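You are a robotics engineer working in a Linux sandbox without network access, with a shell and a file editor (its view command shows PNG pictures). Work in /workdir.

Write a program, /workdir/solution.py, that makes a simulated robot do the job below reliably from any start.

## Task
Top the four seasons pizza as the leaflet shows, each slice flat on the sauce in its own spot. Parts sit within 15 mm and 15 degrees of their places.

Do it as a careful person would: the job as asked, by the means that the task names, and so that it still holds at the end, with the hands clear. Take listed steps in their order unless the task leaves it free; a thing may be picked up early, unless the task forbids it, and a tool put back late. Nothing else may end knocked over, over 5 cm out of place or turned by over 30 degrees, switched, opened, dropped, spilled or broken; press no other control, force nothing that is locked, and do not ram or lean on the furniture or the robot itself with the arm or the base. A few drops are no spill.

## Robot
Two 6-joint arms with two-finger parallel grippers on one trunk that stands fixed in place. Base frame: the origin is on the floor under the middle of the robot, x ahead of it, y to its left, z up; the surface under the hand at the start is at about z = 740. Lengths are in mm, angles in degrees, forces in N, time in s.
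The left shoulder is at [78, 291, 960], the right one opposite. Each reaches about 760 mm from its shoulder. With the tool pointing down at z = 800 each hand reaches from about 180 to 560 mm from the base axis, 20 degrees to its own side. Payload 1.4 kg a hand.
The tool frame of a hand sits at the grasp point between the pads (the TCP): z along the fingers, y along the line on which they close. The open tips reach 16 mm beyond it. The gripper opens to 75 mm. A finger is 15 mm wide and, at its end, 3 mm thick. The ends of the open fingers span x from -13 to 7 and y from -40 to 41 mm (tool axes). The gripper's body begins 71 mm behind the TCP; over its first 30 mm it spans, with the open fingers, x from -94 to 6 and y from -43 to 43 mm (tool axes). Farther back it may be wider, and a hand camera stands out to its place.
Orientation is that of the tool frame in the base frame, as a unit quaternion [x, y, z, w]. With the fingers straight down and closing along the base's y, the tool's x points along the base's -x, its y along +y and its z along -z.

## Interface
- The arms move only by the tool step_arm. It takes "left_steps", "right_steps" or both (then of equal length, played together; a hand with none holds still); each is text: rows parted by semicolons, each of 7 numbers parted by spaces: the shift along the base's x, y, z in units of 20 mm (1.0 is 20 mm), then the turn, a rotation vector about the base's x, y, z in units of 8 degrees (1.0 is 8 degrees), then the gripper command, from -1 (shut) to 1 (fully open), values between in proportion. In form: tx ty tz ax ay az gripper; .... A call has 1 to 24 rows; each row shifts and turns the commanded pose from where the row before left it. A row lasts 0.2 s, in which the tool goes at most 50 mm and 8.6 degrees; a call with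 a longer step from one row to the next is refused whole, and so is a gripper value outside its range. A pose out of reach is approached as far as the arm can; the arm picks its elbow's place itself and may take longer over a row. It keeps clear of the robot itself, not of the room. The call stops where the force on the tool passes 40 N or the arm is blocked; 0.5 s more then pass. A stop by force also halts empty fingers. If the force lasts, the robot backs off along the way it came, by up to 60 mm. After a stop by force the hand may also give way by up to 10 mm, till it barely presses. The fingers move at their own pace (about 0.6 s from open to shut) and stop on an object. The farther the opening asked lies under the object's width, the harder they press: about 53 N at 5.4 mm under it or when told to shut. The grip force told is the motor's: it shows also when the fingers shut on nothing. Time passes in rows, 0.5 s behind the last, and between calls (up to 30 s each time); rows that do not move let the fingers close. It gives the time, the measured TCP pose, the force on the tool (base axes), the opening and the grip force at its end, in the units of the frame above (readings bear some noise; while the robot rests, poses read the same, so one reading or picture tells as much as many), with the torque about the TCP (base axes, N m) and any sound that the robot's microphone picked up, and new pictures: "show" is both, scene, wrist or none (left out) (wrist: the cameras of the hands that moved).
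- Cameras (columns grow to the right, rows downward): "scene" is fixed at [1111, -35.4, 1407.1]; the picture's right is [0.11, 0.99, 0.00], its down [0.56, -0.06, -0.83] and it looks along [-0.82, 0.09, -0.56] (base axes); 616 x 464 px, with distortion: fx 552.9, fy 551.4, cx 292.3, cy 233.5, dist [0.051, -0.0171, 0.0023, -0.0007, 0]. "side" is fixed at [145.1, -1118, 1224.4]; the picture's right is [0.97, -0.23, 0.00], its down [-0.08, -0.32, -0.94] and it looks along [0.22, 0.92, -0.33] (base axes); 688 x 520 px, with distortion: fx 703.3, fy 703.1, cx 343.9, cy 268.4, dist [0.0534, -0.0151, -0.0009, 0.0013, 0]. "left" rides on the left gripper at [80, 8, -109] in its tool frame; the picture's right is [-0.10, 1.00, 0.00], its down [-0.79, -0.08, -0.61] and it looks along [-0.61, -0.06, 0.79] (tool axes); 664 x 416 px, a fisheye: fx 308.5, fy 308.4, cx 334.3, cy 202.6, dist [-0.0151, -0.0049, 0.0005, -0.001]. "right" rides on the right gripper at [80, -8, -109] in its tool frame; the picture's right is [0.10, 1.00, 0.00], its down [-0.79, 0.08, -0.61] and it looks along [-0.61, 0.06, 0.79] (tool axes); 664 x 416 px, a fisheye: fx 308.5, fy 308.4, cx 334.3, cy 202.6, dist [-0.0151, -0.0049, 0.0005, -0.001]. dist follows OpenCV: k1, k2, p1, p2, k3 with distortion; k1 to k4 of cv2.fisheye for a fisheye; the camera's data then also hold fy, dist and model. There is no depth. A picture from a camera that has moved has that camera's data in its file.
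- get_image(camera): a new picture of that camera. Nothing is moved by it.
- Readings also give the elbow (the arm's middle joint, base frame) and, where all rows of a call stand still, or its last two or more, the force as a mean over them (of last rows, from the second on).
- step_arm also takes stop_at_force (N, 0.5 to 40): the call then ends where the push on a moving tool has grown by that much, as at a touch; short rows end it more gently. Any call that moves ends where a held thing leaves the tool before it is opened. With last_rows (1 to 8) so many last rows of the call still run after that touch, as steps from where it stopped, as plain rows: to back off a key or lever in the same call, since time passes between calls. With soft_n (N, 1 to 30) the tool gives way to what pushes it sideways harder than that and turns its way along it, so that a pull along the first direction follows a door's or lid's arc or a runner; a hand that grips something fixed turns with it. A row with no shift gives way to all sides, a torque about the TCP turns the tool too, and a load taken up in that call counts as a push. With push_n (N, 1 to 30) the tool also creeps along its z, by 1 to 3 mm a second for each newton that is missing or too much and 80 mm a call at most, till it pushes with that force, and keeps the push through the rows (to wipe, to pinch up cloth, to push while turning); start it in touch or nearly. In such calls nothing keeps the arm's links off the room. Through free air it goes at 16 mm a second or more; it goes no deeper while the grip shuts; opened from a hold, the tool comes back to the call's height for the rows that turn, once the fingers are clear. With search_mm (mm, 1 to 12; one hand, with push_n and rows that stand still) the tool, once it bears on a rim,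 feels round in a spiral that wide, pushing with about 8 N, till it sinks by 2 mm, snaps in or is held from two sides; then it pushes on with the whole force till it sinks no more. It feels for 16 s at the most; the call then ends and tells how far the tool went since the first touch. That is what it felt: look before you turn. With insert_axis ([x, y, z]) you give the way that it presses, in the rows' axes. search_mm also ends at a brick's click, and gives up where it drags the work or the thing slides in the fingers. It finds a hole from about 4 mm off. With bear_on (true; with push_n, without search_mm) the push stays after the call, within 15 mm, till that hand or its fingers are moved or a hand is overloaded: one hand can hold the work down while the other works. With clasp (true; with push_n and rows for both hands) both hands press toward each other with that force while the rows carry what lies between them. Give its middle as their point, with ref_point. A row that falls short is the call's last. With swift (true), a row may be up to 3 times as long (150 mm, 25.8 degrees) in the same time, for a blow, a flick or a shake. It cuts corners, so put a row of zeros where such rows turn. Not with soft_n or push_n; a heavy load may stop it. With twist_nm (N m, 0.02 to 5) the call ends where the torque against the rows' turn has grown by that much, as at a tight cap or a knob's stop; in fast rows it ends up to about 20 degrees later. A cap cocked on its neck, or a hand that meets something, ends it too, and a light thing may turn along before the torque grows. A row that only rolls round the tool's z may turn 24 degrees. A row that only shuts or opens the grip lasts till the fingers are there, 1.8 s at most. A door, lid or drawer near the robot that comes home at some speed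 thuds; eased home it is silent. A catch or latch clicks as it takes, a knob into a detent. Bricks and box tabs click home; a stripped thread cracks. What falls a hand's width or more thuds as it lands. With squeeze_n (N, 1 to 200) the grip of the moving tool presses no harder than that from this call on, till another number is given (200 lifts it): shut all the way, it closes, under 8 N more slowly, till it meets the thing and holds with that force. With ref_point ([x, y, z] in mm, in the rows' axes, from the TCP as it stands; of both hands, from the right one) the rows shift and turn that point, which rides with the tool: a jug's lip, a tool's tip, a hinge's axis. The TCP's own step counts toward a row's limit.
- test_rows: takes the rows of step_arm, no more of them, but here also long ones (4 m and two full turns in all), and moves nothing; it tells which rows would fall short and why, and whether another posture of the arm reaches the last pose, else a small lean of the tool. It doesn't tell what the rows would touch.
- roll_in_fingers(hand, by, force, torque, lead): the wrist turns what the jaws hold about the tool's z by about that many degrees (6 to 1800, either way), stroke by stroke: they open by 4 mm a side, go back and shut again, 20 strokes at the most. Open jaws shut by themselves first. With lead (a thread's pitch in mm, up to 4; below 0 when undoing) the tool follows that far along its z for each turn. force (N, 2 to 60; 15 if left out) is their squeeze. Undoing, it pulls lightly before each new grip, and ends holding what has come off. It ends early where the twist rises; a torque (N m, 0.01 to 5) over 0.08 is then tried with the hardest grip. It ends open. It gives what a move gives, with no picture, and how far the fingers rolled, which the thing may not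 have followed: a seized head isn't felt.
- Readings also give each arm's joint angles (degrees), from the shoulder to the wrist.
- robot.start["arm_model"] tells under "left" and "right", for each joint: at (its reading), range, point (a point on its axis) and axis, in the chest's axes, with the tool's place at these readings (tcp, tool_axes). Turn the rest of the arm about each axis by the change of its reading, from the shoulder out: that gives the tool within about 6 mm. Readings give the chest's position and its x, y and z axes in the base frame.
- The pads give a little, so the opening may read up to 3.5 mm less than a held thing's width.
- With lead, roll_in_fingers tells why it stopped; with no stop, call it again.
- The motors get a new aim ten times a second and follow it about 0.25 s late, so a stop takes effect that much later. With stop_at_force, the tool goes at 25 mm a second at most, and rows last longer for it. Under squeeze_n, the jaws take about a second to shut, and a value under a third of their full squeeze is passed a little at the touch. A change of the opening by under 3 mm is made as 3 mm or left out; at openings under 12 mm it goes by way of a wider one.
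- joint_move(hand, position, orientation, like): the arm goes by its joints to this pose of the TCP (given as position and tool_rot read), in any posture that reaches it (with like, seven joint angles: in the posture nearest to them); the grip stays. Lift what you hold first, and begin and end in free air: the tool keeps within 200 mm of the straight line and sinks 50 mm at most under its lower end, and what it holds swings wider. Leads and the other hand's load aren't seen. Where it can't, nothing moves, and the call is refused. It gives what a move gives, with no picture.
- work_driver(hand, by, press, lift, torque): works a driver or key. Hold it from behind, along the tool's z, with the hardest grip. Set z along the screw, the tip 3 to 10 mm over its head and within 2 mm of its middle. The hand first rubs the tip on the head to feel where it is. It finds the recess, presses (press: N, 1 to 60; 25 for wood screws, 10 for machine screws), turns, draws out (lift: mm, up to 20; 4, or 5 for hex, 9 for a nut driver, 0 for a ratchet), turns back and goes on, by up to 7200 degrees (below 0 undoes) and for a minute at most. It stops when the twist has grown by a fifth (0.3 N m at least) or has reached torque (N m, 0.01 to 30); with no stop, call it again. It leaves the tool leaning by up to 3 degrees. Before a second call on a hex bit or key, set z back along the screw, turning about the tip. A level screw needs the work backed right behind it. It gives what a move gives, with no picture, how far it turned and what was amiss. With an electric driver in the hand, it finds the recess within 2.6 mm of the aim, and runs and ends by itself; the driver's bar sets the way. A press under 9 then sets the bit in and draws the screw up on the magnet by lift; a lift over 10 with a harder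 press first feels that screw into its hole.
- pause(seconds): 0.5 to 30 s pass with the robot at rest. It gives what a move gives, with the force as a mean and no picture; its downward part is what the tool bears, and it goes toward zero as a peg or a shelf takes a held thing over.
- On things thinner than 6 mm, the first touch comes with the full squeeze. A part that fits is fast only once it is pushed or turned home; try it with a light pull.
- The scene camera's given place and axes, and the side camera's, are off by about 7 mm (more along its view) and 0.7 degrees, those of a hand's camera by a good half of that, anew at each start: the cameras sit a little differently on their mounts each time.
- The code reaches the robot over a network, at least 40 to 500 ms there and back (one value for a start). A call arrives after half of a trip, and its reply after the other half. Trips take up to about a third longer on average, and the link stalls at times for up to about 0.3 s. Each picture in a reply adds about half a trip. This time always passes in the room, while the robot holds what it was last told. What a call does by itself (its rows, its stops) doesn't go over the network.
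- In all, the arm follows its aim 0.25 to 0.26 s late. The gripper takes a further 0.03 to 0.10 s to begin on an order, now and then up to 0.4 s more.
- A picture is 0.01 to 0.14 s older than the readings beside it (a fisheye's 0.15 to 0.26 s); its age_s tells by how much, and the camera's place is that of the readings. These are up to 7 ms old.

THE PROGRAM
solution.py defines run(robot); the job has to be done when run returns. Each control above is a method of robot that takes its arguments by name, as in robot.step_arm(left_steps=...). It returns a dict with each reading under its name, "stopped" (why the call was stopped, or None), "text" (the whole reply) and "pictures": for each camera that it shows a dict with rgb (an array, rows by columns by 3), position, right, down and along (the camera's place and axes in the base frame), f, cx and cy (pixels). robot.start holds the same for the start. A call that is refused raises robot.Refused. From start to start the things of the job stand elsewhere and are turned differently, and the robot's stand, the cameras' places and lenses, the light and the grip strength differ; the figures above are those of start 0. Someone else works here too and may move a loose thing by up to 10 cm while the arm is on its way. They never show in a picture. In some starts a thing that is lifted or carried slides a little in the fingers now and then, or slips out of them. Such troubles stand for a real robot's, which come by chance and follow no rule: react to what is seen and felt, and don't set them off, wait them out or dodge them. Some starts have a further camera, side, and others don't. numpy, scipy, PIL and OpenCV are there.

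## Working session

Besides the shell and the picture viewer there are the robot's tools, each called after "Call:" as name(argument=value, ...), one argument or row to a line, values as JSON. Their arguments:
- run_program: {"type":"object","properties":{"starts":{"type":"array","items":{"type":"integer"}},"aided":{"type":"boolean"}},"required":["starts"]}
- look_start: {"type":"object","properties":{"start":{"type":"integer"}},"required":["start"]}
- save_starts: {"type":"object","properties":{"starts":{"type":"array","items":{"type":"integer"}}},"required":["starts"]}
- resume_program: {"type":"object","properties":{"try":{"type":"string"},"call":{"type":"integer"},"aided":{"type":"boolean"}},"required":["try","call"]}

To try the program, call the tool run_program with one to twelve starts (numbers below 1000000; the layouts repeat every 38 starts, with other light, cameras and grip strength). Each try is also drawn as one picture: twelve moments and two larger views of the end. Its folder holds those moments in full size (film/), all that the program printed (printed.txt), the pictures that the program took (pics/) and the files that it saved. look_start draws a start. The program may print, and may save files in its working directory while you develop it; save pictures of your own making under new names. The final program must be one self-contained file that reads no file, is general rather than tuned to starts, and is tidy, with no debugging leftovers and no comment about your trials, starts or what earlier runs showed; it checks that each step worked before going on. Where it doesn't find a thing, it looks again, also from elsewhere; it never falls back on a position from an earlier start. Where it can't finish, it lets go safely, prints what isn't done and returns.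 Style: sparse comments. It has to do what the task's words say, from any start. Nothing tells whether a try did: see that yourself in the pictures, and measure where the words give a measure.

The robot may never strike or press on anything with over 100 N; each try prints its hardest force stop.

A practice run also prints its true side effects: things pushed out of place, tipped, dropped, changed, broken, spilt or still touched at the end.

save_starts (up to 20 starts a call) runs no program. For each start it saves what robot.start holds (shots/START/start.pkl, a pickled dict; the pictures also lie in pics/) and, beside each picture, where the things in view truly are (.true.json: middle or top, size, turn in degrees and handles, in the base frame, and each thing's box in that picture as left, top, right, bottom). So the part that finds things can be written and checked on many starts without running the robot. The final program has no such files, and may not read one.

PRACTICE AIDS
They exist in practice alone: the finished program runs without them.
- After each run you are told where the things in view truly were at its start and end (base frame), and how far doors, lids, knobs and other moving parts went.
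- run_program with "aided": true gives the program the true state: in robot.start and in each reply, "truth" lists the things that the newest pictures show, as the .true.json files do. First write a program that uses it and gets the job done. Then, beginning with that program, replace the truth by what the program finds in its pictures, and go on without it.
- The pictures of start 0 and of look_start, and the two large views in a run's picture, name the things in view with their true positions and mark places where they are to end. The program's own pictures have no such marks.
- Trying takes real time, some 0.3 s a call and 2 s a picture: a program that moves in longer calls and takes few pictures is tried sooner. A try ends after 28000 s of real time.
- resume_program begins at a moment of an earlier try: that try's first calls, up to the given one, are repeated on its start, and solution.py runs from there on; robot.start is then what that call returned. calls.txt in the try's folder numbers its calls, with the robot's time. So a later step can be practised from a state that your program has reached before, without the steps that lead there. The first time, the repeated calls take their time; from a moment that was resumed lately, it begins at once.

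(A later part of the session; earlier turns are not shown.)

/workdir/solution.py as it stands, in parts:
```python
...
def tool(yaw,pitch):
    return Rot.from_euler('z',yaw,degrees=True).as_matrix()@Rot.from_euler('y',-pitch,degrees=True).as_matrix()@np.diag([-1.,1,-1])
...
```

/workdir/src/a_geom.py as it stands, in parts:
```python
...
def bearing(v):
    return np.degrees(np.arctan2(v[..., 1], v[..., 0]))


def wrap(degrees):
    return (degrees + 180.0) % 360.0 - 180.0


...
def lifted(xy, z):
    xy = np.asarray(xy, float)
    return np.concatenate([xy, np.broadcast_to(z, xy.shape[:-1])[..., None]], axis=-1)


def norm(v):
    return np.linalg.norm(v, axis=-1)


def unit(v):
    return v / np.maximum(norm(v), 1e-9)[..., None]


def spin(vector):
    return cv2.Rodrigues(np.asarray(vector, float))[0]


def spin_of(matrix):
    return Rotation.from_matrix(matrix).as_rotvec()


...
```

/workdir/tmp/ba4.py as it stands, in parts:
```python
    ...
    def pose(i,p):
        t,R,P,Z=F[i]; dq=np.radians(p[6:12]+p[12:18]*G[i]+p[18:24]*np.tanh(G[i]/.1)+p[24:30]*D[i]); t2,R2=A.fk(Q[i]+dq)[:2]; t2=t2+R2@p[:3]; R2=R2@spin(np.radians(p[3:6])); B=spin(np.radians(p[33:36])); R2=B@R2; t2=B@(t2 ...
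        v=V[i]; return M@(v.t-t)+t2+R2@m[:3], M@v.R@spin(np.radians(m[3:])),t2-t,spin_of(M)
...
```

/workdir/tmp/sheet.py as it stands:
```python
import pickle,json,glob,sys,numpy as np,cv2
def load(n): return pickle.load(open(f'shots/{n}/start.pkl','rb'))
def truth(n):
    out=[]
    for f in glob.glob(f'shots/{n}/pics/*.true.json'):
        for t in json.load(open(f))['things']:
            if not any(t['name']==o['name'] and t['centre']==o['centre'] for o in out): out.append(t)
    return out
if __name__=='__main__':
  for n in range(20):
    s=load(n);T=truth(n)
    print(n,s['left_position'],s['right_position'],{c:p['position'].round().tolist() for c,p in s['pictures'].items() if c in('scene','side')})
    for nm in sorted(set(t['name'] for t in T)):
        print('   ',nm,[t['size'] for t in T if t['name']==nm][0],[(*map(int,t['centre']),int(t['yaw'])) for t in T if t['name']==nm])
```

View /workdir/tmp/a.png

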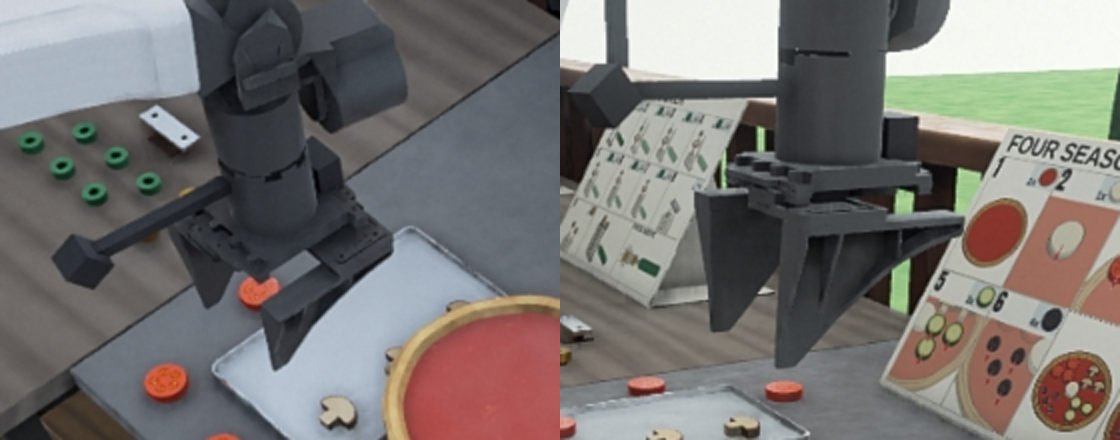

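```bash
cd /workdir
cat > src/b_arm.py <<'E'


class Arm:
    """Kinematics of one arm: as its motors read, and as it truly stands."""

    # Mean and spread of: joint zeros, sag, backlash, tool shift and turn, base shift and turn,
    # and what is left over in the present posture.
    ERROR_MEAN = np.r_[[0] * 6, 0, .05, .05, .04, .04, 0, -.12, 0, 0, -.02, -.06, -.05,
                       0, 0, -3, [0] * 3, 0, 0, -3, 0, -.8, 0, [0] * 6]
    ERROR_SPREAD = np.r_[.5, .6, .6, 3, 2.5, 3.5, 0, [.05] * 4, 0, [.04] * 6,
                         [1.5] * 3, [.4] * 3, 12, 6, 5, [.5] * 3, [.6] * 3, [.1] * 3]
    LINK_KG = np.array([0, 1.4, 1.0, 0.5, 0.4, 0.7])

    def __init__(self, start, side):
        model = start["arm_model"][side]
        chest, axes = np.array(start["chest position"]), np.array(start["chest axes"])
        self.joints = [i for i, (low, high) in enumerate(model["range"]) if high > low]
        self.rest = np.radians(model["at"])[self.joints]
        self.limits = np.radians(model["range"])[self.joints]
        self.points = np.array(model["point"])[self.joints] @ axes + chest
        self.axes = unit(np.array(model["axis"])[self.joints] @ axes)
        self.tcp = np.array(model["tcp"]) @ axes + chest
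        self.tool = Rotation.from_matrix((np.array(model["tool_axes"]) @ axes).T).as_matrix()
        self.foot = self.points[0]

    def forward(self, q):
        R, t, points, axes = np.eye(3), np.zeros(3), [], []
        for point, axis, angle in zip(self.points, self.axes, q - self.rest):
            points.append(R @ point + t)
            axes.append(R @ axis)
            R = R @ spin(axis * angle)
            t = points[-1] - R @ point
        return R @ self.tcp + t, R @ self.tool, np.array(points), np.array(axes)

    def inverse(self, tcp, tool, margin=5.0):
        """Joint angles for a pose, with the elbow bent and off the limits, or None."""
        low, high = self.limits.T + np.radians([[margin], [-margin]])
        low[2] = np.radians(24 + margin)
        heading = np.radians(bearing(tcp - self.foot))
        roll = np.radians(wrap(bearing(tool[:, 1]) - 90 - np.degrees(heading)))
        q = np.array([heading * self.axes[0, 2], 0.7, 1.2, 0.9, 1.57, roll * self.axes[5, 2]])
        for _ in range(25):
            q = np.clip(q, low, high)
            t, R, points, axes = self.forward(q)
            miss = np.r_[tcp - t, 200 * spin_of(tool @ R.T)]
            if norm(miss) < 0.3:
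                return q
            J = np.vstack([np.cross(axes, t - points).T, 200 * axes.T])
            step = np.linalg.solve(J.T @ J + 25 * np.eye(6), J.T @ miss)
            q = q + step * min(1.0, 0.5 / abs(step).max())
        return None

    def torques(self, q):
        t, R, points, axes = self.forward(q)
        middles = np.vstack([(points[:3] + points[1:4]) / 2, points[4:], t + R @ [-44, 0, -100]])
        levers = np.cross(middles[None] - points[:, None], -UP * 0.00981)
        return np.triu(np.einsum("jki,ji->jk", levers, axes)) @ self.LINK_KG

    def true_pose(self, q, torques, slack, errors):
        zeros, sag, play, at_tool, at_base, rest = errors.reshape(6, 6)
        t, R = self.forward(q + np.radians(zeros + sag * torques + play * slack))[:2]
        lean = spin(np.radians(at_base[3:]))
        t = lean @ (t + R @ at_tool[:3] - self.foot) + self.foot + at_base[:3] + rest[:3]
        return t, spin(np.radians(rest[3:])) @ lean @ R @ spin(np.radians(at_tool[3:]))
E
cat > src/c_view.py <<'E'


# A finger's corners in tool axes, y counted outward from its pad.
NEAR_TIP, FAR_TIP = np.array([7.4, 2.05, 13.35]), np.array([-5.3, 0.0, 16.6])
KNEE, SHOULDER = np.array([8.5, 6.2, -14.7]), np.array([8.7, 20.7, -50.0])
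FAR_EDGE = np.array([-48.2, 0.0, -45.0])
TIP = np.array([1.0, 0.0, 15.0])


def moved(pose, step):
    """The pose shifted by step[:3] and turned in place by step[3:] degrees."""
    return pose[0] + step[:3], spin(np.radians(step[3:])) @ pose[1]


def step_between(old, new):
    return np.r_[new[0] - old[0], np.degrees(spin_of(new[1] @ old[1].T))]


def joined(outer, inner):
    return outer[0] + outer[1] @ inner[0], outer[1] @ inner[1]


def inverted(pose):
    return -pose[0] @ pose[1], pose[1].T


def placed(pose, points):
    return pose[0] + np.asarray(points) @ pose[1].T


def tints(rgb):
    """Log colour: red over green, blue over green, and brightness."""
    log = np.log(rgb + 6)
    return log[..., 0] - log[..., 1], log[..., 2] - log[..., 1], log.mean(-1)


class View:
    """A white-balanced picture of a hand's fisheye camera, which stands at `pose`."""

    def __init__(self, picture, pose):
        self.pose = pose
        self.focal = np.array([picture["f"], picture["fy"]])
        self.middle = np.array([picture["cx"], picture["cy"]])
        self.lens = np.r_[np.array(picture["dist"], float)[::-1], 1.0]
        rgb = picture["rgb"].astype(np.float32)
        red, blue, light = tints(rgb[::4, ::4])
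        grey = (abs(red) < 0.15) & (abs(blue) < 0.2) & (light > 3.6) & (light < 5.3)
        cast = [np.median(red[grey]), 0, np.median(blue[grey])] if grey.any() else [0, 0, 0]
        self.rgb = rgb / np.exp(cast).astype(np.float32)
        rows, columns = np.indices(rgb.shape[:2])
        inside = np.hypot(columns - self.middle[0], rows - self.middle[1]) < 1.02 * self.focal[0]
        self.free = np.pad(inside[3:-3, 3:-3], 3).astype(np.uint8)

    def project(self, points):
        c = (points - self.pose[0]) @ self.pose[1]
        across = np.maximum(norm(c[..., :2]), 1e-9)
        angle = np.minimum(np.arctan2(across, c[..., 2]), 1.5)
        radius = angle * np.polyval(self.lens, angle ** 2)
        return c[..., :2] * (radius / across)[..., None] * self.focal + self.middle

    def sample(self, pixels, image=None):
        image = self.rgb if image is None else image
        grid = np.asarray(pixels, np.float32)
        shape = grid.shape[:-1]
        values = cv2.remap(image, grid.reshape(-1, shape[-1], 2), None, cv2.INTER_LINEAR)
        return values.reshape(shape + image.shape[2:])

    def shows(self, pixels):
        return self.sample(pixels, self.free) > 0

    def cover(self, points, border=2):
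        hull = cv2.convexHull(self.project(points).round().astype(np.int32))
        cv2.fillConvexPoly(self.free, hull, 0)
        cv2.polylines(self.free, [hull], True, 0, 2 * border)

    def cover_gripper(self, tool, opening):
        tip = [NEAR_TIP, NEAR_TIP * [1, 0, 1], FAR_TIP, KNEE, FAR_EDGE]
        root = [KNEE, SHOULDER, [9, 28, -62], [9, 28, -75], [-66, 0, -70], FAR_EDGE]
        for part in (tip, root):
            for side in (1, -1):
                self.cover(placed(tool, (np.array(part) + [0, opening / 2, 0]) * [1, side, 1]))
        self.free[int(self.project(placed(tool, [9, 0, -56]))[1]):] = 0

    def from_above(self, middle, z, half, step=1.0):
        """The level plane z round `middle`: its points, their colours, and which are in sight."""
        ticks = np.arange(-half, half + step / 2, step)
        points = middle + np.stack(np.meshgrid(ticks, ticks, indexing="ij"), axis=-1)
        pixels = self.project(lifted(points, z))
        return points, self.sample(pixels), self.shows(pixels)

    def edges(self, points, tangents, falling, reach):
        """Where `falling` of the colours drops most steeply across an outline.

        Gives the pixels, the outward normals there, and how far each can be trusted (0 to 1).
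        """
        pixels = self.project(points)
        along = unit(self.project(points + 0.1 * tangents) - pixels)
        normals = np.c_[-along[:, 1], along[:, 0]]
        offsets = np.arange(-reach - 2, reach + 2.1, 0.5)
        lines = pixels[:, None] + offsets[:, None] * normals[:, None]
        colours = (self.sample(lines + 0.7 * along[:, None]) + self.sample(lines - 0.7 * along[:, None])) / 2
        level = falling(colours)
        drop = level[:, :-4] - level[:, 4:]
        before = level[:, :5].max(1, keepdims=True) - np.c_[level[:, :1], level[:, :-5]]
        k = (drop / (1 + np.maximum(before / 25, 0) ** 2)).argmax(1)
        i, last = np.arange(len(k)), drop.shape[1] - 2
        for _ in range(4):
            k = np.clip(k, 1, last)
            k += np.stack([drop[i, k - 1], drop[i, k], drop[i, k + 1]]).argmax(0) - 1
        peaked = (k >= 1) & (k <= last)
        k = np.clip(k, 1, last)
        a, b, c = drop[i, k - 1], drop[i, k], drop[i, k + 1]
        offset = offsets[k + 2] + 0.25 * np.clip((a - c) / np.minimum(a - 2 * b + c, -1e-6), -2, 2)
        found = pixels + offset[:, None] * normals
        return found, normals, np.clip(b / 10 - 0.3, 0, 1) * peaked * self.shows(found)


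class Fit:
    """The pose at which a shape's outline best matches a picture, searched from a guess."""

    def __init__(self, view, shape, guess, spread, reaches=(7, 4, 3, 2)):
        self.pose = guess
        prior = np.diag(1 / np.square(spread))
        for reach in reaches:
            local, tangents = shape.outline(placed(inverted(self.pose), view.pose[0]))
            points = placed(self.pose, local)
            falling = shape.falling(view, self.pose)
            found, normals, trust = view.edges(points, tangents @ self.pose[1].T, falling, reach)

            def misses(pose):
                return ((view.project(placed(pose, local)) - found) * normals).sum(1)

            miss = misses(self.pose)
            J = np.array([misses(moved(self.pose, d)) - miss for d in 0.01 * np.eye(6)]).T * 100
            step, away = np.zeros(6), step_between(guess, self.pose)
            for scale in np.geomspace(reach, reach / 4, 5):
                weight = trust / (1 + ((miss + J @ step) / scale) ** 2) / shape.blur ** 2
                self.information = J.T * weight @ J
                step = -np.linalg.solve(self.information + prior, J.T @ (weight * miss) + prior @ away)
            self.pose = moved(self.pose, step)
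        miss = miss + J @ step
        self.pull = J.T @ (weight * miss)
        in_sight = view.shows(view.project(points))
        self.sight = in_sight.mean()
        self.support = ((abs(miss) < 1) * np.minimum(2 * trust, 1)).sum() / max(in_sight.sum(), 1)


class Fingers:
    """The fingers' outline against a lighter ground."""

    blur = 0.5

    def __init__(self, opening):
        pad_tip = NEAR_TIP * [1, 0, 1]
        runs = [(pad_tip, NEAR_TIP, .4, .6, 3), (NEAR_TIP, KNEE, .08, .92, 12),
                (KNEE, SHOULDER, .08, .85, 10), (FAR_TIP, pad_tip, .3, .7, 3),
                (FAR_EDGE, FAR_TIP, .3, .95, 12)]
        points = np.vstack([a + np.linspace(low, high, n)[:, None] * (b - a) for a, b, low, high, n in runs])
        tangents = np.vstack([[unit(a - b)] * n for a, b, _, _, n in runs])
        points[:, 1] += opening / 2
        self.points = np.vstack([points, points * [1, -1, 1]])
        self.tangents = np.vstack([tangents, tangents * [-1, 1, -1]])

    def outline(self, eye):
        return self.points, self.tangents

    def falling(self, view, pose):
        return lambda colours: -colours.mean(-1)

    def locate(self, view):
        """Their pose in a view whose camera stands at its nominal place in tool axes."""
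        pixels = view.project(self.points)
        along = unit(view.project(self.points + 0.1 * self.tangents) - pixels)
        out = 4 * np.c_[-along[:, 1], along[:, 0]]
        shifts = np.mgrid[-16:17:1.5, -16:17:1.5, -8:9:8].reshape(3, -1).T @ view.pose[1].T
        pixels = view.project(self.points + shifts[:, None])
        contrast = tints(view.sample(pixels + out))[2] - tints(view.sample(pixels - out))[2]
        shift = shifts[np.clip(contrast, -0.3, 0.4).sum(1).argmax()]
        return Fit(view, self, (shift, np.eye(3)), [6, 6, 6, .3, .3, .3], (8, 5, 3, 2, 2))
E
cat > tmp/t1.py <<'E'
import sys,pickle; sys.path.insert(0,'tmp')
from sheet import load
exec(''.join(open(f'src/{f}.py').read() for f in('a_geom','b_arm','c_view')))
np.set_printoptions(linewidth=200,suppress=True)
MT=pickle.load(open('tmp/mounts.pkl','rb'))[0]; out=[]
import time; t0=time.time()
for n in range(40):
    s=load(n)
    for h in('left','right'):
        A=Arm(s,h); q=np.radians(s[h+'_joint angles'])[A.joints]; t,R=A.forward(q)[:2]; p=s['pictures'][h]
        cam=(p['position'],Rotation.from_matrix(np.array([p['right'],p['down'],p['along']]).T).as_matrix()); nom=joined(inverted((np.array(s[h+'_position']),R)),cam)
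        v=View(p,nom); f=Fingers(s[h+'_width']).locate(v); m=joined(inverted(f.pose),nom)
        out.append([*(m[0]-nom[0]-MT[n,h][:3]),f.support]); q2=A.inverse(t,R); assert abs(q2-q).max()<.01
out=np.array(out); print(out.mean(0).round(2),out.std(0).round(2),abs(out).max(0).round(2),np.sort(out[:,3])[:6].round(2),time.time()-t0, A.torques(q).round(2))
E
python3 tmp/t1.py
```

```text
Traceback (most recent call last):
  File "/workdir/tmp/t1.py", line 13, in <module>
    out.append([*(m[0]-nom[0]-MT[n,h][:3]),f.support]); q2=A.inverse(t,R); assert abs(q2-q).max()<.01
                                                                                      ~~^~
TypeError: unsupported operand type(s) for -: 'NoneType' and 'float'
```

```bash
cd /workdir; ls; ls src tmp
```

```text
pics
runs
shots
solution.py
src
start0
tmp
src:
a_geom.py
b_arm.py
c_view.py

tmp:
a.png
b.png
ba.py
ba2.py
ba3.py
ba4.py
cam.py
col.py
crust.pkl
fing.py
fing2.py
gap.py
kin.py
kin_copy.txt
leaf.py
leaf2.py
leaf_raw.png
mont.py
mounts.pkl
obs0.pkl
obs14.pkl
obs5.pkl
ov.py
piz.py
piz2.py
poses.pkl
reach.py
sheet.py
sheet2.py
t.py
t1.py
trk.py
v1.py
```

```bash
cd /workdir; cat src/a_geom.py src/b_arm.py src/c_view.py; cat tmp/t1.py
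```

```text
"""Tops the four seasons pizza as the leaflet shows.  Lengths in mm, base frame."""
import cv2
import numpy as np
from scipy.optimize import least_squares
from scipy.spatial.transform import Rotation

UP = np.array([0.0, 0.0, 1.0])


def polar(radius, degrees):
    a = np.radians(degrees)
    return np.stack([radius * np.cos(a), radius * np.sin(a)], axis=-1)


def bearing(v):
    return np.degrees(np.arctan2(v[..., 1], v[..., 0]))


def wrap(degrees):
    return (degrees + 180.0) % 360.0 - 180.0


def turned(points, degrees):
    c, s = polar(1.0, degrees)
    return np.asarray(points) @ np.array([[c, s], [-s, c]])


def lifted(xy, z):
    xy = np.asarray(xy, float)
    return np.concatenate([xy, np.broadcast_to(z, xy.shape[:-1])[..., None]], axis=-1)


def norm(v):
    return np.linalg.norm(v, axis=-1)


def unit(v):
    return v / np.maximum(norm(v), 1e-9)[..., None]


def spin(vector):
    return cv2.Rodrigues(np.asarray(vector, float))[0]


def spin_of(matrix):
    return Rotation.from_matrix(matrix).as_rotvec()


def attitude(yaw, pitch):
    """Tool axes with a level closing line, heading `yaw`, fingers `pitch` ahead of straight down."""
    return spin(UP * np.radians(yaw)) @ spin([0, -np.radians(pitch), 0]) @ np.diag([-1.0, 1.0, -1.0])


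class Arm:
    """Kinematics of one arm: as its motors read, and as it truly stands."""

    # Mean and spread of: joint zeros, sag, backlash, tool shift and turn, base shift and turn,
    # and what is left over in the present posture.
    ERROR_MEAN = np.r_[[0] * 6, 0, .05, .05, .04, .04, 0, -.12, 0, 0, -.02, -.06, -.05,
                       0, 0, -3, [0] * 3, 0, 0, -3, 0, -.8, 0, [0] * 6]
    ERROR_SPREAD = np.r_[.5, .6, .6, 3, 2.5, 3.5, 0, [.05] * 4, 0, [.04] * 6,
                         [1.5] * 3, [.4] * 3, 12, 6, 5, [.5] * 3, [.6] * 3, [.1] * 3]
    LINK_KG = np.array([0, 1.4, 1.0, 0.5, 0.4, 0.7])

    def __init__(self, start, side):
        model = start["arm_model"][side]
        chest, axes = np.array(start["chest position"]), np.array(start["chest axes"])
        self.joints = [i for i, (low, high) in enumerate(model["range"]) if high > low]
        self.rest = np.radians(model["at"])[self.joints]
        self.limits = np.radians(model["range"])[self.joints]
        self.points = np.array(model["point"])[self.joints] @ axes + chest
        self.axes = unit(np.array(model["axis"])[self.joints] @ axes)
        self.tcp = np.array(model["tcp"]) @ axes + chest
        self.tool = Rotation.from_matrix((np.array(model["tool_axes"]) @ axes).T).as_matrix()
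        self.foot = self.points[0]

    def forward(self, q):
        R, t, points, axes = np.eye(3), np.zeros(3), [], []
        for point, axis, angle in zip(self.points, self.axes, q - self.rest):
            points.append(R @ point + t)
            axes.append(R @ axis)
            R = R @ spin(axis * angle)
            t = points[-1] - R @ point
        return R @ self.tcp + t, R @ self.tool, np.array(points), np.array(axes)

    def inverse(self, tcp, tool, margin=5.0):
        """Joint angles for a pose, with the elbow bent and off the limits, or None."""
        low, high = self.limits.T + np.radians([[margin], [-margin]])
        low[2] = np.radians(24 + margin)
        heading = np.radians(bearing(tcp - self.foot))
        roll = np.radians(wrap(bearing(tool[:, 1]) - 90 - np.degrees(heading)))
        q = np.array([heading * self.axes[0, 2], 0.7, 1.2, 0.9, 1.57, roll * self.axes[5, 2]])
        for _ in range(25):
            q = np.clip(q, low, high)
            t, R, points, axes = self.forward(q)
            miss = np.r_[tcp - t, 200 * spin_of(tool @ R.T)]
            if norm(miss) < 0.3:
                return q
            J = np.vstack([np.cross(axes, t - points).T, 200 * axes.T])
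            step = np.linalg.solve(J.T @ J + 25 * np.eye(6), J.T @ miss)
            q = q + step * min(1.0, 0.5 / abs(step).max())
        return None

    def torques(self, q):
        t, R, points, axes = self.forward(q)
        middles = np.vstack([(points[:3] + points[1:4]) / 2, points[4:], t + R @ [-44, 0, -100]])
        levers = np.cross(middles[None] - points[:, None], -UP * 0.00981)
        return np.triu(np.einsum("jki,ji->jk", levers, axes)) @ self.LINK_KG

    def true_pose(self, q, torques, slack, errors):
        zeros, sag, play, at_tool, at_base, rest = errors.reshape(6, 6)
        t, R = self.forward(q + np.radians(zeros + sag * torques + play * slack))[:2]
        lean = spin(np.radians(at_base[3:]))
        t = lean @ (t + R @ at_tool[:3] - self.foot) + self.foot + at_base[:3] + rest[:3]
        return t, spin(np.radians(rest[3:])) @ lean @ R @ spin(np.radians(at_tool[3:]))


# A finger's corners in tool axes, y counted outward from its pad.
NEAR_TIP, FAR_TIP = np.array([7.4, 2.05, 13.35]), np.array([-5.3, 0.0, 16.6])
KNEE, SHOULDER = np.array([8.5, 6.2, -14.7]), np.array([8.7, 20.7, -50.0])
FAR_EDGE = np.array([-48.2, 0.0, -45.0])
TIP = np.array([1.0, 0.0, 15.0])


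def moved(pose, step):
    """The pose shifted by step[:3] and turned in place by step[3:] degrees."""
    return pose[0] + step[:3], spin(np.radians(step[3:])) @ pose[1]


def step_between(old, new):
    return np.r_[new[0] - old[0], np.degrees(spin_of(new[1] @ old[1].T))]


def joined(outer, inner):
    return outer[0] + outer[1] @ inner[0], outer[1] @ inner[1]


def inverted(pose):
    return -pose[0] @ pose[1], pose[1].T


def placed(pose, points):
    return pose[0] + np.asarray(points) @ pose[1].T


def tints(rgb):
    """Log colour: red over green, blue over green, and brightness."""
    log = np.log(rgb + 6)
    return log[..., 0] - log[..., 1], log[..., 2] - log[..., 1], log.mean(-1)


class View:
    """A white-balanced picture of a hand's fisheye camera, which stands at `pose`."""

    def __init__(self, picture, pose):
        self.pose = pose
        self.focal = np.array([picture["f"], picture["fy"]])
        self.middle = np.array([picture["cx"], picture["cy"]])
        self.lens = np.r_[np.array(picture["dist"], float)[::-1], 1.0]
        rgb = picture["rgb"].astype(np.float32)
        red, blue, light = tints(rgb[::4, ::4])
        grey = (abs(red) < 0.15) & (abs(blue) < 0.2) & (light > 3.6) & (light < 5.3)
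        cast = [np.median(red[grey]), 0, np.median(blue[grey])] if grey.any() else [0, 0, 0]
        self.rgb = rgb / np.exp(cast).astype(np.float32)
        rows, columns = np.indices(rgb.shape[:2])
        inside = np.hypot(columns - self.middle[0], rows - self.middle[1]) < 1.02 * self.focal[0]
        self.free = np.pad(inside[3:-3, 3:-3], 3).astype(np.uint8)

    def project(self, points):
        c = (points - self.pose[0]) @ self.pose[1]
        across = np.maximum(norm(c[..., :2]), 1e-9)
        angle = np.minimum(np.arctan2(across, c[..., 2]), 1.5)
        radius = angle * np.polyval(self.lens, angle ** 2)
        return c[..., :2] * (radius / across)[..., None] * self.focal + self.middle

    def sample(self, pixels, image=None):
        image = self.rgb if image is None else image
        grid = np.asarray(pixels, np.float32)
        shape = grid.shape[:-1]
        values = cv2.remap(image, grid.reshape(-1, shape[-1], 2), None, cv2.INTER_LINEAR)
        return values.reshape(shape + image.shape[2:])

    def shows(self, pixels):
        return self.sample(pixels, self.free) > 0

    def cover(self, points, border=2):
        hull = cv2.convexHull(self.project(points).round().astype(np.int32))
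        cv2.fillConvexPoly(self.free, hull, 0)
        cv2.polylines(self.free, [hull], True, 0, 2 * border)

    def cover_gripper(self, tool, opening):
        tip = [NEAR_TIP, NEAR_TIP * [1, 0, 1], FAR_TIP, KNEE, FAR_EDGE]
        root = [KNEE, SHOULDER, [9, 28, -62], [9, 28, -75], [-66, 0, -70], FAR_EDGE]
        for part in (tip, root):
            for side in (1, -1):
                self.cover(placed(tool, (np.array(part) + [0, opening / 2, 0]) * [1, side, 1]))
        self.free[int(self.project(placed(tool, [9, 0, -56]))[1]):] = 0

    def from_above(self, middle, z, half, step=1.0):
        """The level plane z round `middle`: its points, their colours, and which are in sight."""
        ticks = np.arange(-half, half + step / 2, step)
        points = middle + np.stack(np.meshgrid(ticks, ticks, indexing="ij"), axis=-1)
        pixels = self.project(lifted(points, z))
        return points, self.sample(pixels), self.shows(pixels)

    def edges(self, points, tangents, falling, reach):
        """Where `falling` of the colours drops most steeply across an outline.

        Gives the pixels, the outward normals there, and how far each can be trusted (0 to 1).
        """
        pixels = self.project(points)
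        along = unit(self.project(points + 0.1 * tangents) - pixels)
        normals = np.c_[-along[:, 1], along[:, 0]]
        offsets = np.arange(-reach - 2, reach + 2.1, 0.5)
        lines = pixels[:, None] + offsets[:, None] * normals[:, None]
        colours = (self.sample(lines + 0.7 * along[:, None]) + self.sample(lines - 0.7 * along[:, None])) / 2
        level = falling(colours)
        drop = level[:, :-4] - level[:, 4:]
        before = level[:, :5].max(1, keepdims=True) - np.c_[level[:, :1], level[:, :-5]]
        k = (drop / (1 + np.maximum(before / 25, 0) ** 2)).argmax(1)
        i, last = np.arange(len(k)), drop.shape[1] - 2
        for _ in range(4):
            k = np.clip(k, 1, last)
            k += np.stack([drop[i, k - 1], drop[i, k], drop[i, k + 1]]).argmax(0) - 1
        peaked = (k >= 1) & (k <= last)
        k = np.clip(k, 1, last)
        a, b, c = drop[i, k - 1], drop[i, k], drop[i, k + 1]
        offset = offsets[k + 2] + 0.25 * np.clip((a - c) / np.minimum(a - 2 * b + c, -1e-6), -2, 2)
        found = pixels + offset[:, None] * normals
        return found, normals, np.clip(b / 10 - 0.3, 0, 1) * peaked * self.shows(found)


class Fit:
    """The pose at which a shape's outline best matches a picture, searched from a guess."""

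    def __init__(self, view, shape, guess, spread, reaches=(7, 4, 3, 2)):
        self.pose = guess
        prior = np.diag(1 / np.square(spread))
        for reach in reaches:
            local, tangents = shape.outline(placed(inverted(self.pose), view.pose[0]))
            points = placed(self.pose, local)
            falling = shape.falling(view, self.pose)
            found, normals, trust = view.edges(points, tangents @ self.pose[1].T, falling, reach)

            def misses(pose):
                return ((view.project(placed(pose, local)) - found) * normals).sum(1)

            miss = misses(self.pose)
            J = np.array([misses(moved(self.pose, d)) - miss for d in 0.01 * np.eye(6)]).T * 100
            step, away = np.zeros(6), step_between(guess, self.pose)
            for scale in np.geomspace(reach, reach / 4, 5):
                weight = trust / (1 + ((miss + J @ step) / scale) ** 2) / shape.blur ** 2
                self.information = J.T * weight @ J
                step = -np.linalg.solve(self.information + prior, J.T @ (weight * miss) + prior @ away)
            self.pose = moved(self.pose, step)
        miss = miss + J @ step
        self.pull = J.T @ (weight * miss)
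        in_sight = view.shows(view.project(points))
        self.sight = in_sight.mean()
        self.support = ((abs(miss) < 1) * np.minimum(2 * trust, 1)).sum() / max(in_sight.sum(), 1)


class Fingers:
    """The fingers' outline against a lighter ground."""

    blur = 0.5

    def __init__(self, opening):
        pad_tip = NEAR_TIP * [1, 0, 1]
        runs = [(pad_tip, NEAR_TIP, .4, .6, 3), (NEAR_TIP, KNEE, .08, .92, 12),
                (KNEE, SHOULDER, .08, .85, 10), (FAR_TIP, pad_tip, .3, .7, 3),
                (FAR_EDGE, FAR_TIP, .3, .95, 12)]
        points = np.vstack([a + np.linspace(low, high, n)[:, None] * (b - a) for a, b, low, high, n in runs])
        tangents = np.vstack([[unit(a - b)] * n for a, b, _, _, n in runs])
        points[:, 1] += opening / 2
        self.points = np.vstack([points, points * [1, -1, 1]])
        self.tangents = np.vstack([tangents, tangents * [-1, 1, -1]])

    def outline(self, eye):
        return self.points, self.tangents

    def falling(self, view, pose):
        return lambda colours: -colours.mean(-1)

    def locate(self, view):
        """Their pose in a view whose camera stands at its nominal place in tool axes."""
        pixels = view.project(self.points)
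        along = unit(view.project(self.points + 0.1 * self.tangents) - pixels)
        out = 4 * np.c_[-along[:, 1], along[:, 0]]
        shifts = np.mgrid[-16:17:1.5, -16:17:1.5, -8:9:8].reshape(3, -1).T @ view.pose[1].T
        pixels = view.project(self.points + shifts[:, None])
        contrast = tints(view.sample(pixels + out))[2] - tints(view.sample(pixels - out))[2]
        shift = shifts[np.clip(contrast, -0.3, 0.4).sum(1).argmax()]
        return Fit(view, self, (shift, np.eye(3)), [6, 6, 6, .3, .3, .3], (8, 5, 3, 2, 2))
import sys,pickle; sys.path.insert(0,'tmp')
from sheet import load
exec(''.join(open(f'src/{f}.py').read() for f in('a_geom','b_arm','c_view')))
np.set_printoptions(linewidth=200,suppress=True)
MT=pickle.load(open('tmp/mounts.pkl','rb'))[0]; out=[]
import time; t0=time.time()
for n in range(40):
    s=load(n)
    for h in('left','right'):
        A=Arm(s,h); q=np.radians(s[h+'_joint angles'])[A.joints]; t,R=A.forward(q)[:2]; p=s['pictures'][h]
        cam=(p['position'],Rotation.from_matrix(np.array([p['right'],p['down'],p['along']]).T).as_matrix()); nom=joined(inverted((np.array(s[h+'_position']),R)),cam)
        v=View(p,nom); f=Fingers(s[h+'_width']).locate(v); m=joined(inverted(f.pose),nom)
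        out.append([*(m[0]-nom[0]-MT[n,h][:3]),f.support]); q2=A.inverse(t,R); assert abs(q2-q).max()<.01
out=np.array(out); print(out.mean(0).round(2),out.std(0).round(2),abs(out).max(0).round(2),np.sort(out[:,3])[:6].round(2),time.time()-t0, A.torques(q).round(2))
```

```bash
cd /workdir; cat > tmp/t2.py <<'E'
import sys,pickle; sys.path.insert(0,'tmp')
from sheet import load
exec(''.join(open(f'src/{f}.py').read() for f in('a_geom','b_arm','c_view')))
np.set_printoptions(linewidth=200,suppress=True,precision=2)
s=load(0)
for h in('left','right'):
    A=Arm(s,h); q=np.radians(s[h+'_joint angles'])[A.joints]; t,R=A.forward(q)[:2]
    print(h,A.axes,np.degrees(A.limits),np.degrees(A.rest),np.degrees(q),t,R,A.foot,sep='\n')
    print(A.inverse(t,R))
E
python3 tmp/t2.py; cat tmp/kin.py; cat solution.py
```

```text
left
[[ 0.    0.   -1.  ]
 [ 0.46  0.89  0.  ]
 [ 0.46  0.89  0.  ]
 [ 0.46  0.89  0.  ]
 [ 0.89 -0.46 -0.  ]
 [ 0.    0.    1.  ]]
[[-148.  173.]
 [ -88.  118.]
 [   2.  175.]
 [ -88.   88.]
 [   2.  178.]
 [-118.  118.]]
[27.48  9.66 96.4  74.03 89.75 27.43]
[27.5  9.7 96.4 74.  89.8 27.4]
[296.29 153.69 969.78]
[[-1.  0. -0.]
 [ 0.  1. -0.]
 [ 0. -0. -1.]]
[ 60.22 300.18 919.1 ]
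[0.48 0.17 1.68 1.29 1.57 0.48]
right
[[ 0.    0.    1.  ]
 [-0.51  0.86  0.  ]
 [-0.51  0.86  0.  ]
 [-0.51  0.86  0.  ]
 [-0.86 -0.51  0.  ]
 [-0.    0.   -1.  ]]
[[-148.  173.]
 [ -88.  118.]
 [   2.  175.]
 [ -88.   88.]
 [   2.  178.]
 [-118.  118.]]
[31.   15.91 81.92 82.26 89.82 30.84]
[31.  15.9 81.9 82.3 89.8 30.8]
[ 309.54 -123.06  999.96]
[[-1. -0. -0.]
 [-0.  1.  0.]
 [ 0.  0. -1.]]
[  59.98 -299.82  919.1 ]
[0.54 0.28 1.43 1.44 1.57 0.54]
import numpy as np
from scipy.spatial.transform import Rotation as Rot
def rot(axis,a):
    x,y,z=axis; c,s=np.cos(a),np.sin(a); C=1-c
    return np.array([[c+x*x*C,x*y*C-z*s,x*z*C+y*s],[y*x*C+z*s,c+y*y*C,y*z*C-x*s],[z*x*C-y*s,z*y*C+x*s,c+z*z*C]])
class Arm:
    def __init__(s,start,side):
        m=start['arm_model'][side]; k=[i for i,r in enumerate(m['range']) if r[1]>r[0]]
        s.k=k
        c=np.array(start['chest position']); A=np.array(start['chest axes']).T
        s.q0=np.radians(np.array(m['at'])[k]); s.lim=np.radians(np.array(m['range'])[k])
        s.pt=np.array(m['point'])[k]@A.T+c; ax=np.array(m['axis'])[k]@A.T; s.ax=ax/np.linalg.norm(ax,axis=1)[:,None]
        s.tcp=A@np.array(m['tcp'])+c; s.R0=Rot.from_matrix(A@np.array(m['tool_axes']).T).as_matrix()
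    def fk(s,q):
        R=np.eye(3);t=np.zeros(3);P=[];Z=[]
        for i in range(6):
            P.append(R@s.pt[i]+t);Z.append(R@s.ax[i])
            r=rot(s.ax[i],q[i]-s.q0[i]); t=t+R@(s.pt[i]-r@s.pt[i]); R=R@r
        return R@s.tcp+t,R@s.R0,np.array(P),np.array(Z)
    def ik(s,p,R,q=None,margin=0,it=40):
        q=s.q0.copy() if q is None else q.copy()
        lo,hi=s.lim[:,0]+np.radians(margin),s.lim[:,1]-np.radians(margin)
        for _ in range(it):
            t,Rt,P,Z=s.fk(q)
            e=np.r_[p-t,200*Rot.from_matrix(R@Rt.T).as_rotvec()]
            if np.linalg.norm(e)<0.2: break
            J=np.vstack([np.cross(Z,t-P).T,200*Z.T])
            d=np.linalg.solve(J.T@J+25*np.eye(6),J.T@e); d*=min(1,0.4/np.abs(d).max())
            q=np.clip(q+d,lo,hi)
        return q,np.linalg.norm(e)
def tool(yaw,pitch):
    return Rot.from_euler('z',yaw,degrees=True).as_matrix()@Rot.from_euler('y',-pitch,degrees=True).as_matrix()@np.diag([-1.,1,-1])
import numpy as np
from scipy.spatial.transform import Rotation as Rot
def rot(axis,a):
    x,y,z=axis; c,s=np.cos(a),np.sin(a); C=1-c
    return np.array([[c+x*x*C,x*y*C-z*s,x*z*C+y*s],[y*x*C+z*s,c+y*y*C,y*z*C-x*s],[z*x*C-y*s,z*y*C+x*s,c+z*z*C]])
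class Arm:
    def __init__(s,start,side):
        m=start['arm_model'][side]; k=[i for i,r in enumerate(m['range']) if r[1]>r[0]]
        s.k=k
        c=np.array(start['chest position']); A=np.array(start['chest axes']).T
        s.q0=np.radians(np.array(m['at'])[k]); s.lim=np.radians(np.array(m['range'])[k])
        s.pt=np.array(m['point'])[k]@A.T+c; ax=np.array(m['axis'])[k]@A.T; s.ax=ax/np.linalg.norm(ax,axis=1)[:,None]
        s.tcp=A@np.array(m['tcp'])+c; s.R0=Rot.from_matrix(A@np.array(m['tool_axes']).T).as_matrix()
    def fk(s,q):
        R=np.eye(3);t=np.zeros(3);P=[];Z=[]
        for i in range(6):
            P.append(R@s.pt[i]+t);Z.append(R@s.ax[i])
            r=rot(s.ax[i],q[i]-s.q0[i]); t=t+R@(s.pt[i]-r@s.pt[i]); R=R@r
        return R@s.tcp+t,R@s.R0,np.array(P),np.array(Z)
    def ik(s,p,R,q=None,margin=0,it=40):
        q=s.q0.copy() if q is None else q.copy()
        lo,hi=s.lim[:,0]+np.radians(margin),s.lim[:,1]-np.radians(margin)
        for _ in range(it):
            t,Rt,P,Z=s.fk(q)
            e=np.r_[p-t,200*Rot.from_matrix(R@Rt.T).as_rotvec()]
            if np.linalg.norm(e)<0.2: break
            J=np.vstack([np.cross(Z,t-P).T,200*Z.T])
            d=np.linalg.solve(J.T@J+25*np.eye(6),J.T@e); d*=min(1,0.4/np.abs(d).max())
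            q=np.clip(q+d,lo,hi)
        return q,np.linalg.norm(e)
def tool(yaw,pitch):
    return Rot.from_euler('z',yaw,degrees=True).as_matrix()@Rot.from_euler('y',-pitch,degrees=True).as_matrix()@np.diag([-1.,1,-1])
import pickle
def run(robot):
    st=robot.start; log=[st]
    T=st['truth']; T=T['things'] if isinstance(T,dict) else T
    cmd={h:[np.array(st[h+'_position']),Rot.from_quat(st[h+'_tool_rot']).as_matrix()] for h in('left','right')}
    def go(h,p,R,g=1,show='wrist',hold=2):
        p=np.array(p,float); d=p-cmd[h][0]; w=Rot.from_matrix(R@cmd[h][1].T).as_rotvec(degrees=True)
        n=int(max(1,np.ceil(np.linalg.norm(d)/35),np.ceil(np.linalg.norm(w)/7)))
        rows=[' '.join('%.4f'%v for v in [*d/n/20,*w/n/8,g])]*n+['0 0 0 0 0 0 %g'%g]*hold
        r=robot.step_arm(**{h+'_steps':';'.join(rows[:24])},show=show)
        cmd[h]=[p,R]; r['cmd']=(h,p,R)
        log.append(r); return r
    rng=np.random.default_rng(1)
    pz=np.array([t['centre'] for t in T if t['name']=='pizza base'][0])
    tr={'left':np.mean([t['centre'] for t in T if t['name']=='mushroom slice'],0)+[0,30,0],'right':np.mean([t['centre'] for t in T if t['name'][:4] in('oliv','cour')],0)}
    go('left',[280,420,970],tool(0,0),show='none'); go('right',[280,-420,970],tool(0,0),show='none')
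    for h,s in(('left',1),('right',-1)):
        A=Arm(st,h); k=0
        for ctr,n in((tr[h],13),(pz,9)):
            k=0
            while k<n:
                p=ctr+[rng.uniform(-30,130),rng.uniform(-70,70),0]; p[2]=rng.uniform(810,900)
                rad=np.degrees(np.arctan2(p[1]-300*s,p[0]-60))
                R=tool(rad+rng.uniform(-55,55),rng.uniform(-10,30))
                if p[0]>pz[0]+110 and abs(p[1]-pz[1])<300: continue
                q,e=A.ik(p,R,margin=8)
                if e>1 or q[2]<np.radians(35): continue
                go(h,p,R,g=[1,1,0.3,-1][k%4],hold=4); k+=1
        go(h,[280,420*s,970],tool(0,0))
    pickle.dump(log,open('log.pkl','wb'))
```

```bash
cd /workdir; cat > tmp/t2.py <<'E'
import sys,pickle; sys.path.insert(0,'tmp')
from sheet import load
exec(''.join(open(f'src/{f}.py').read() for f in('a_geom','b_arm','c_view')))
np.set_printoptions(linewidth=200,suppress=True,precision=2)
for n in range(40):
  s=load(n)
  for h in('left','right'):
    A=Arm(s,h); q=np.radians(s[h+'_joint angles'])[A.joints]; t,R=A.forward(q)[:2]
    q2=A.inverse(t,R)
    if q2 is None or abs(q2-q).max()>.01: print(n,h,np.degrees(q),t,q2)
E
python3 tmp/t2.py
```

```text
5 right [25.5  6.4 89.8 83.3 89.6 25.3] [ 287.67 -169.43 1015.26] None
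6 left [30.7 15.4 81.  83.6 89.8 30.5] [ 308.17  125.68 1006.64] None
11 right [-30.4   5.4  88.9  85.   90.7 -30.2] [ 270.75 -451.56 1023.75] None
20 left [11.2  7.6 85.  87.6 89.5 11.1] [ 311.59  240.07 1030.5 ] None
32 left [43.1 15.8 78.2 85.8 89.6 42.9] [ 264.56   65.78 1016.71] None
```

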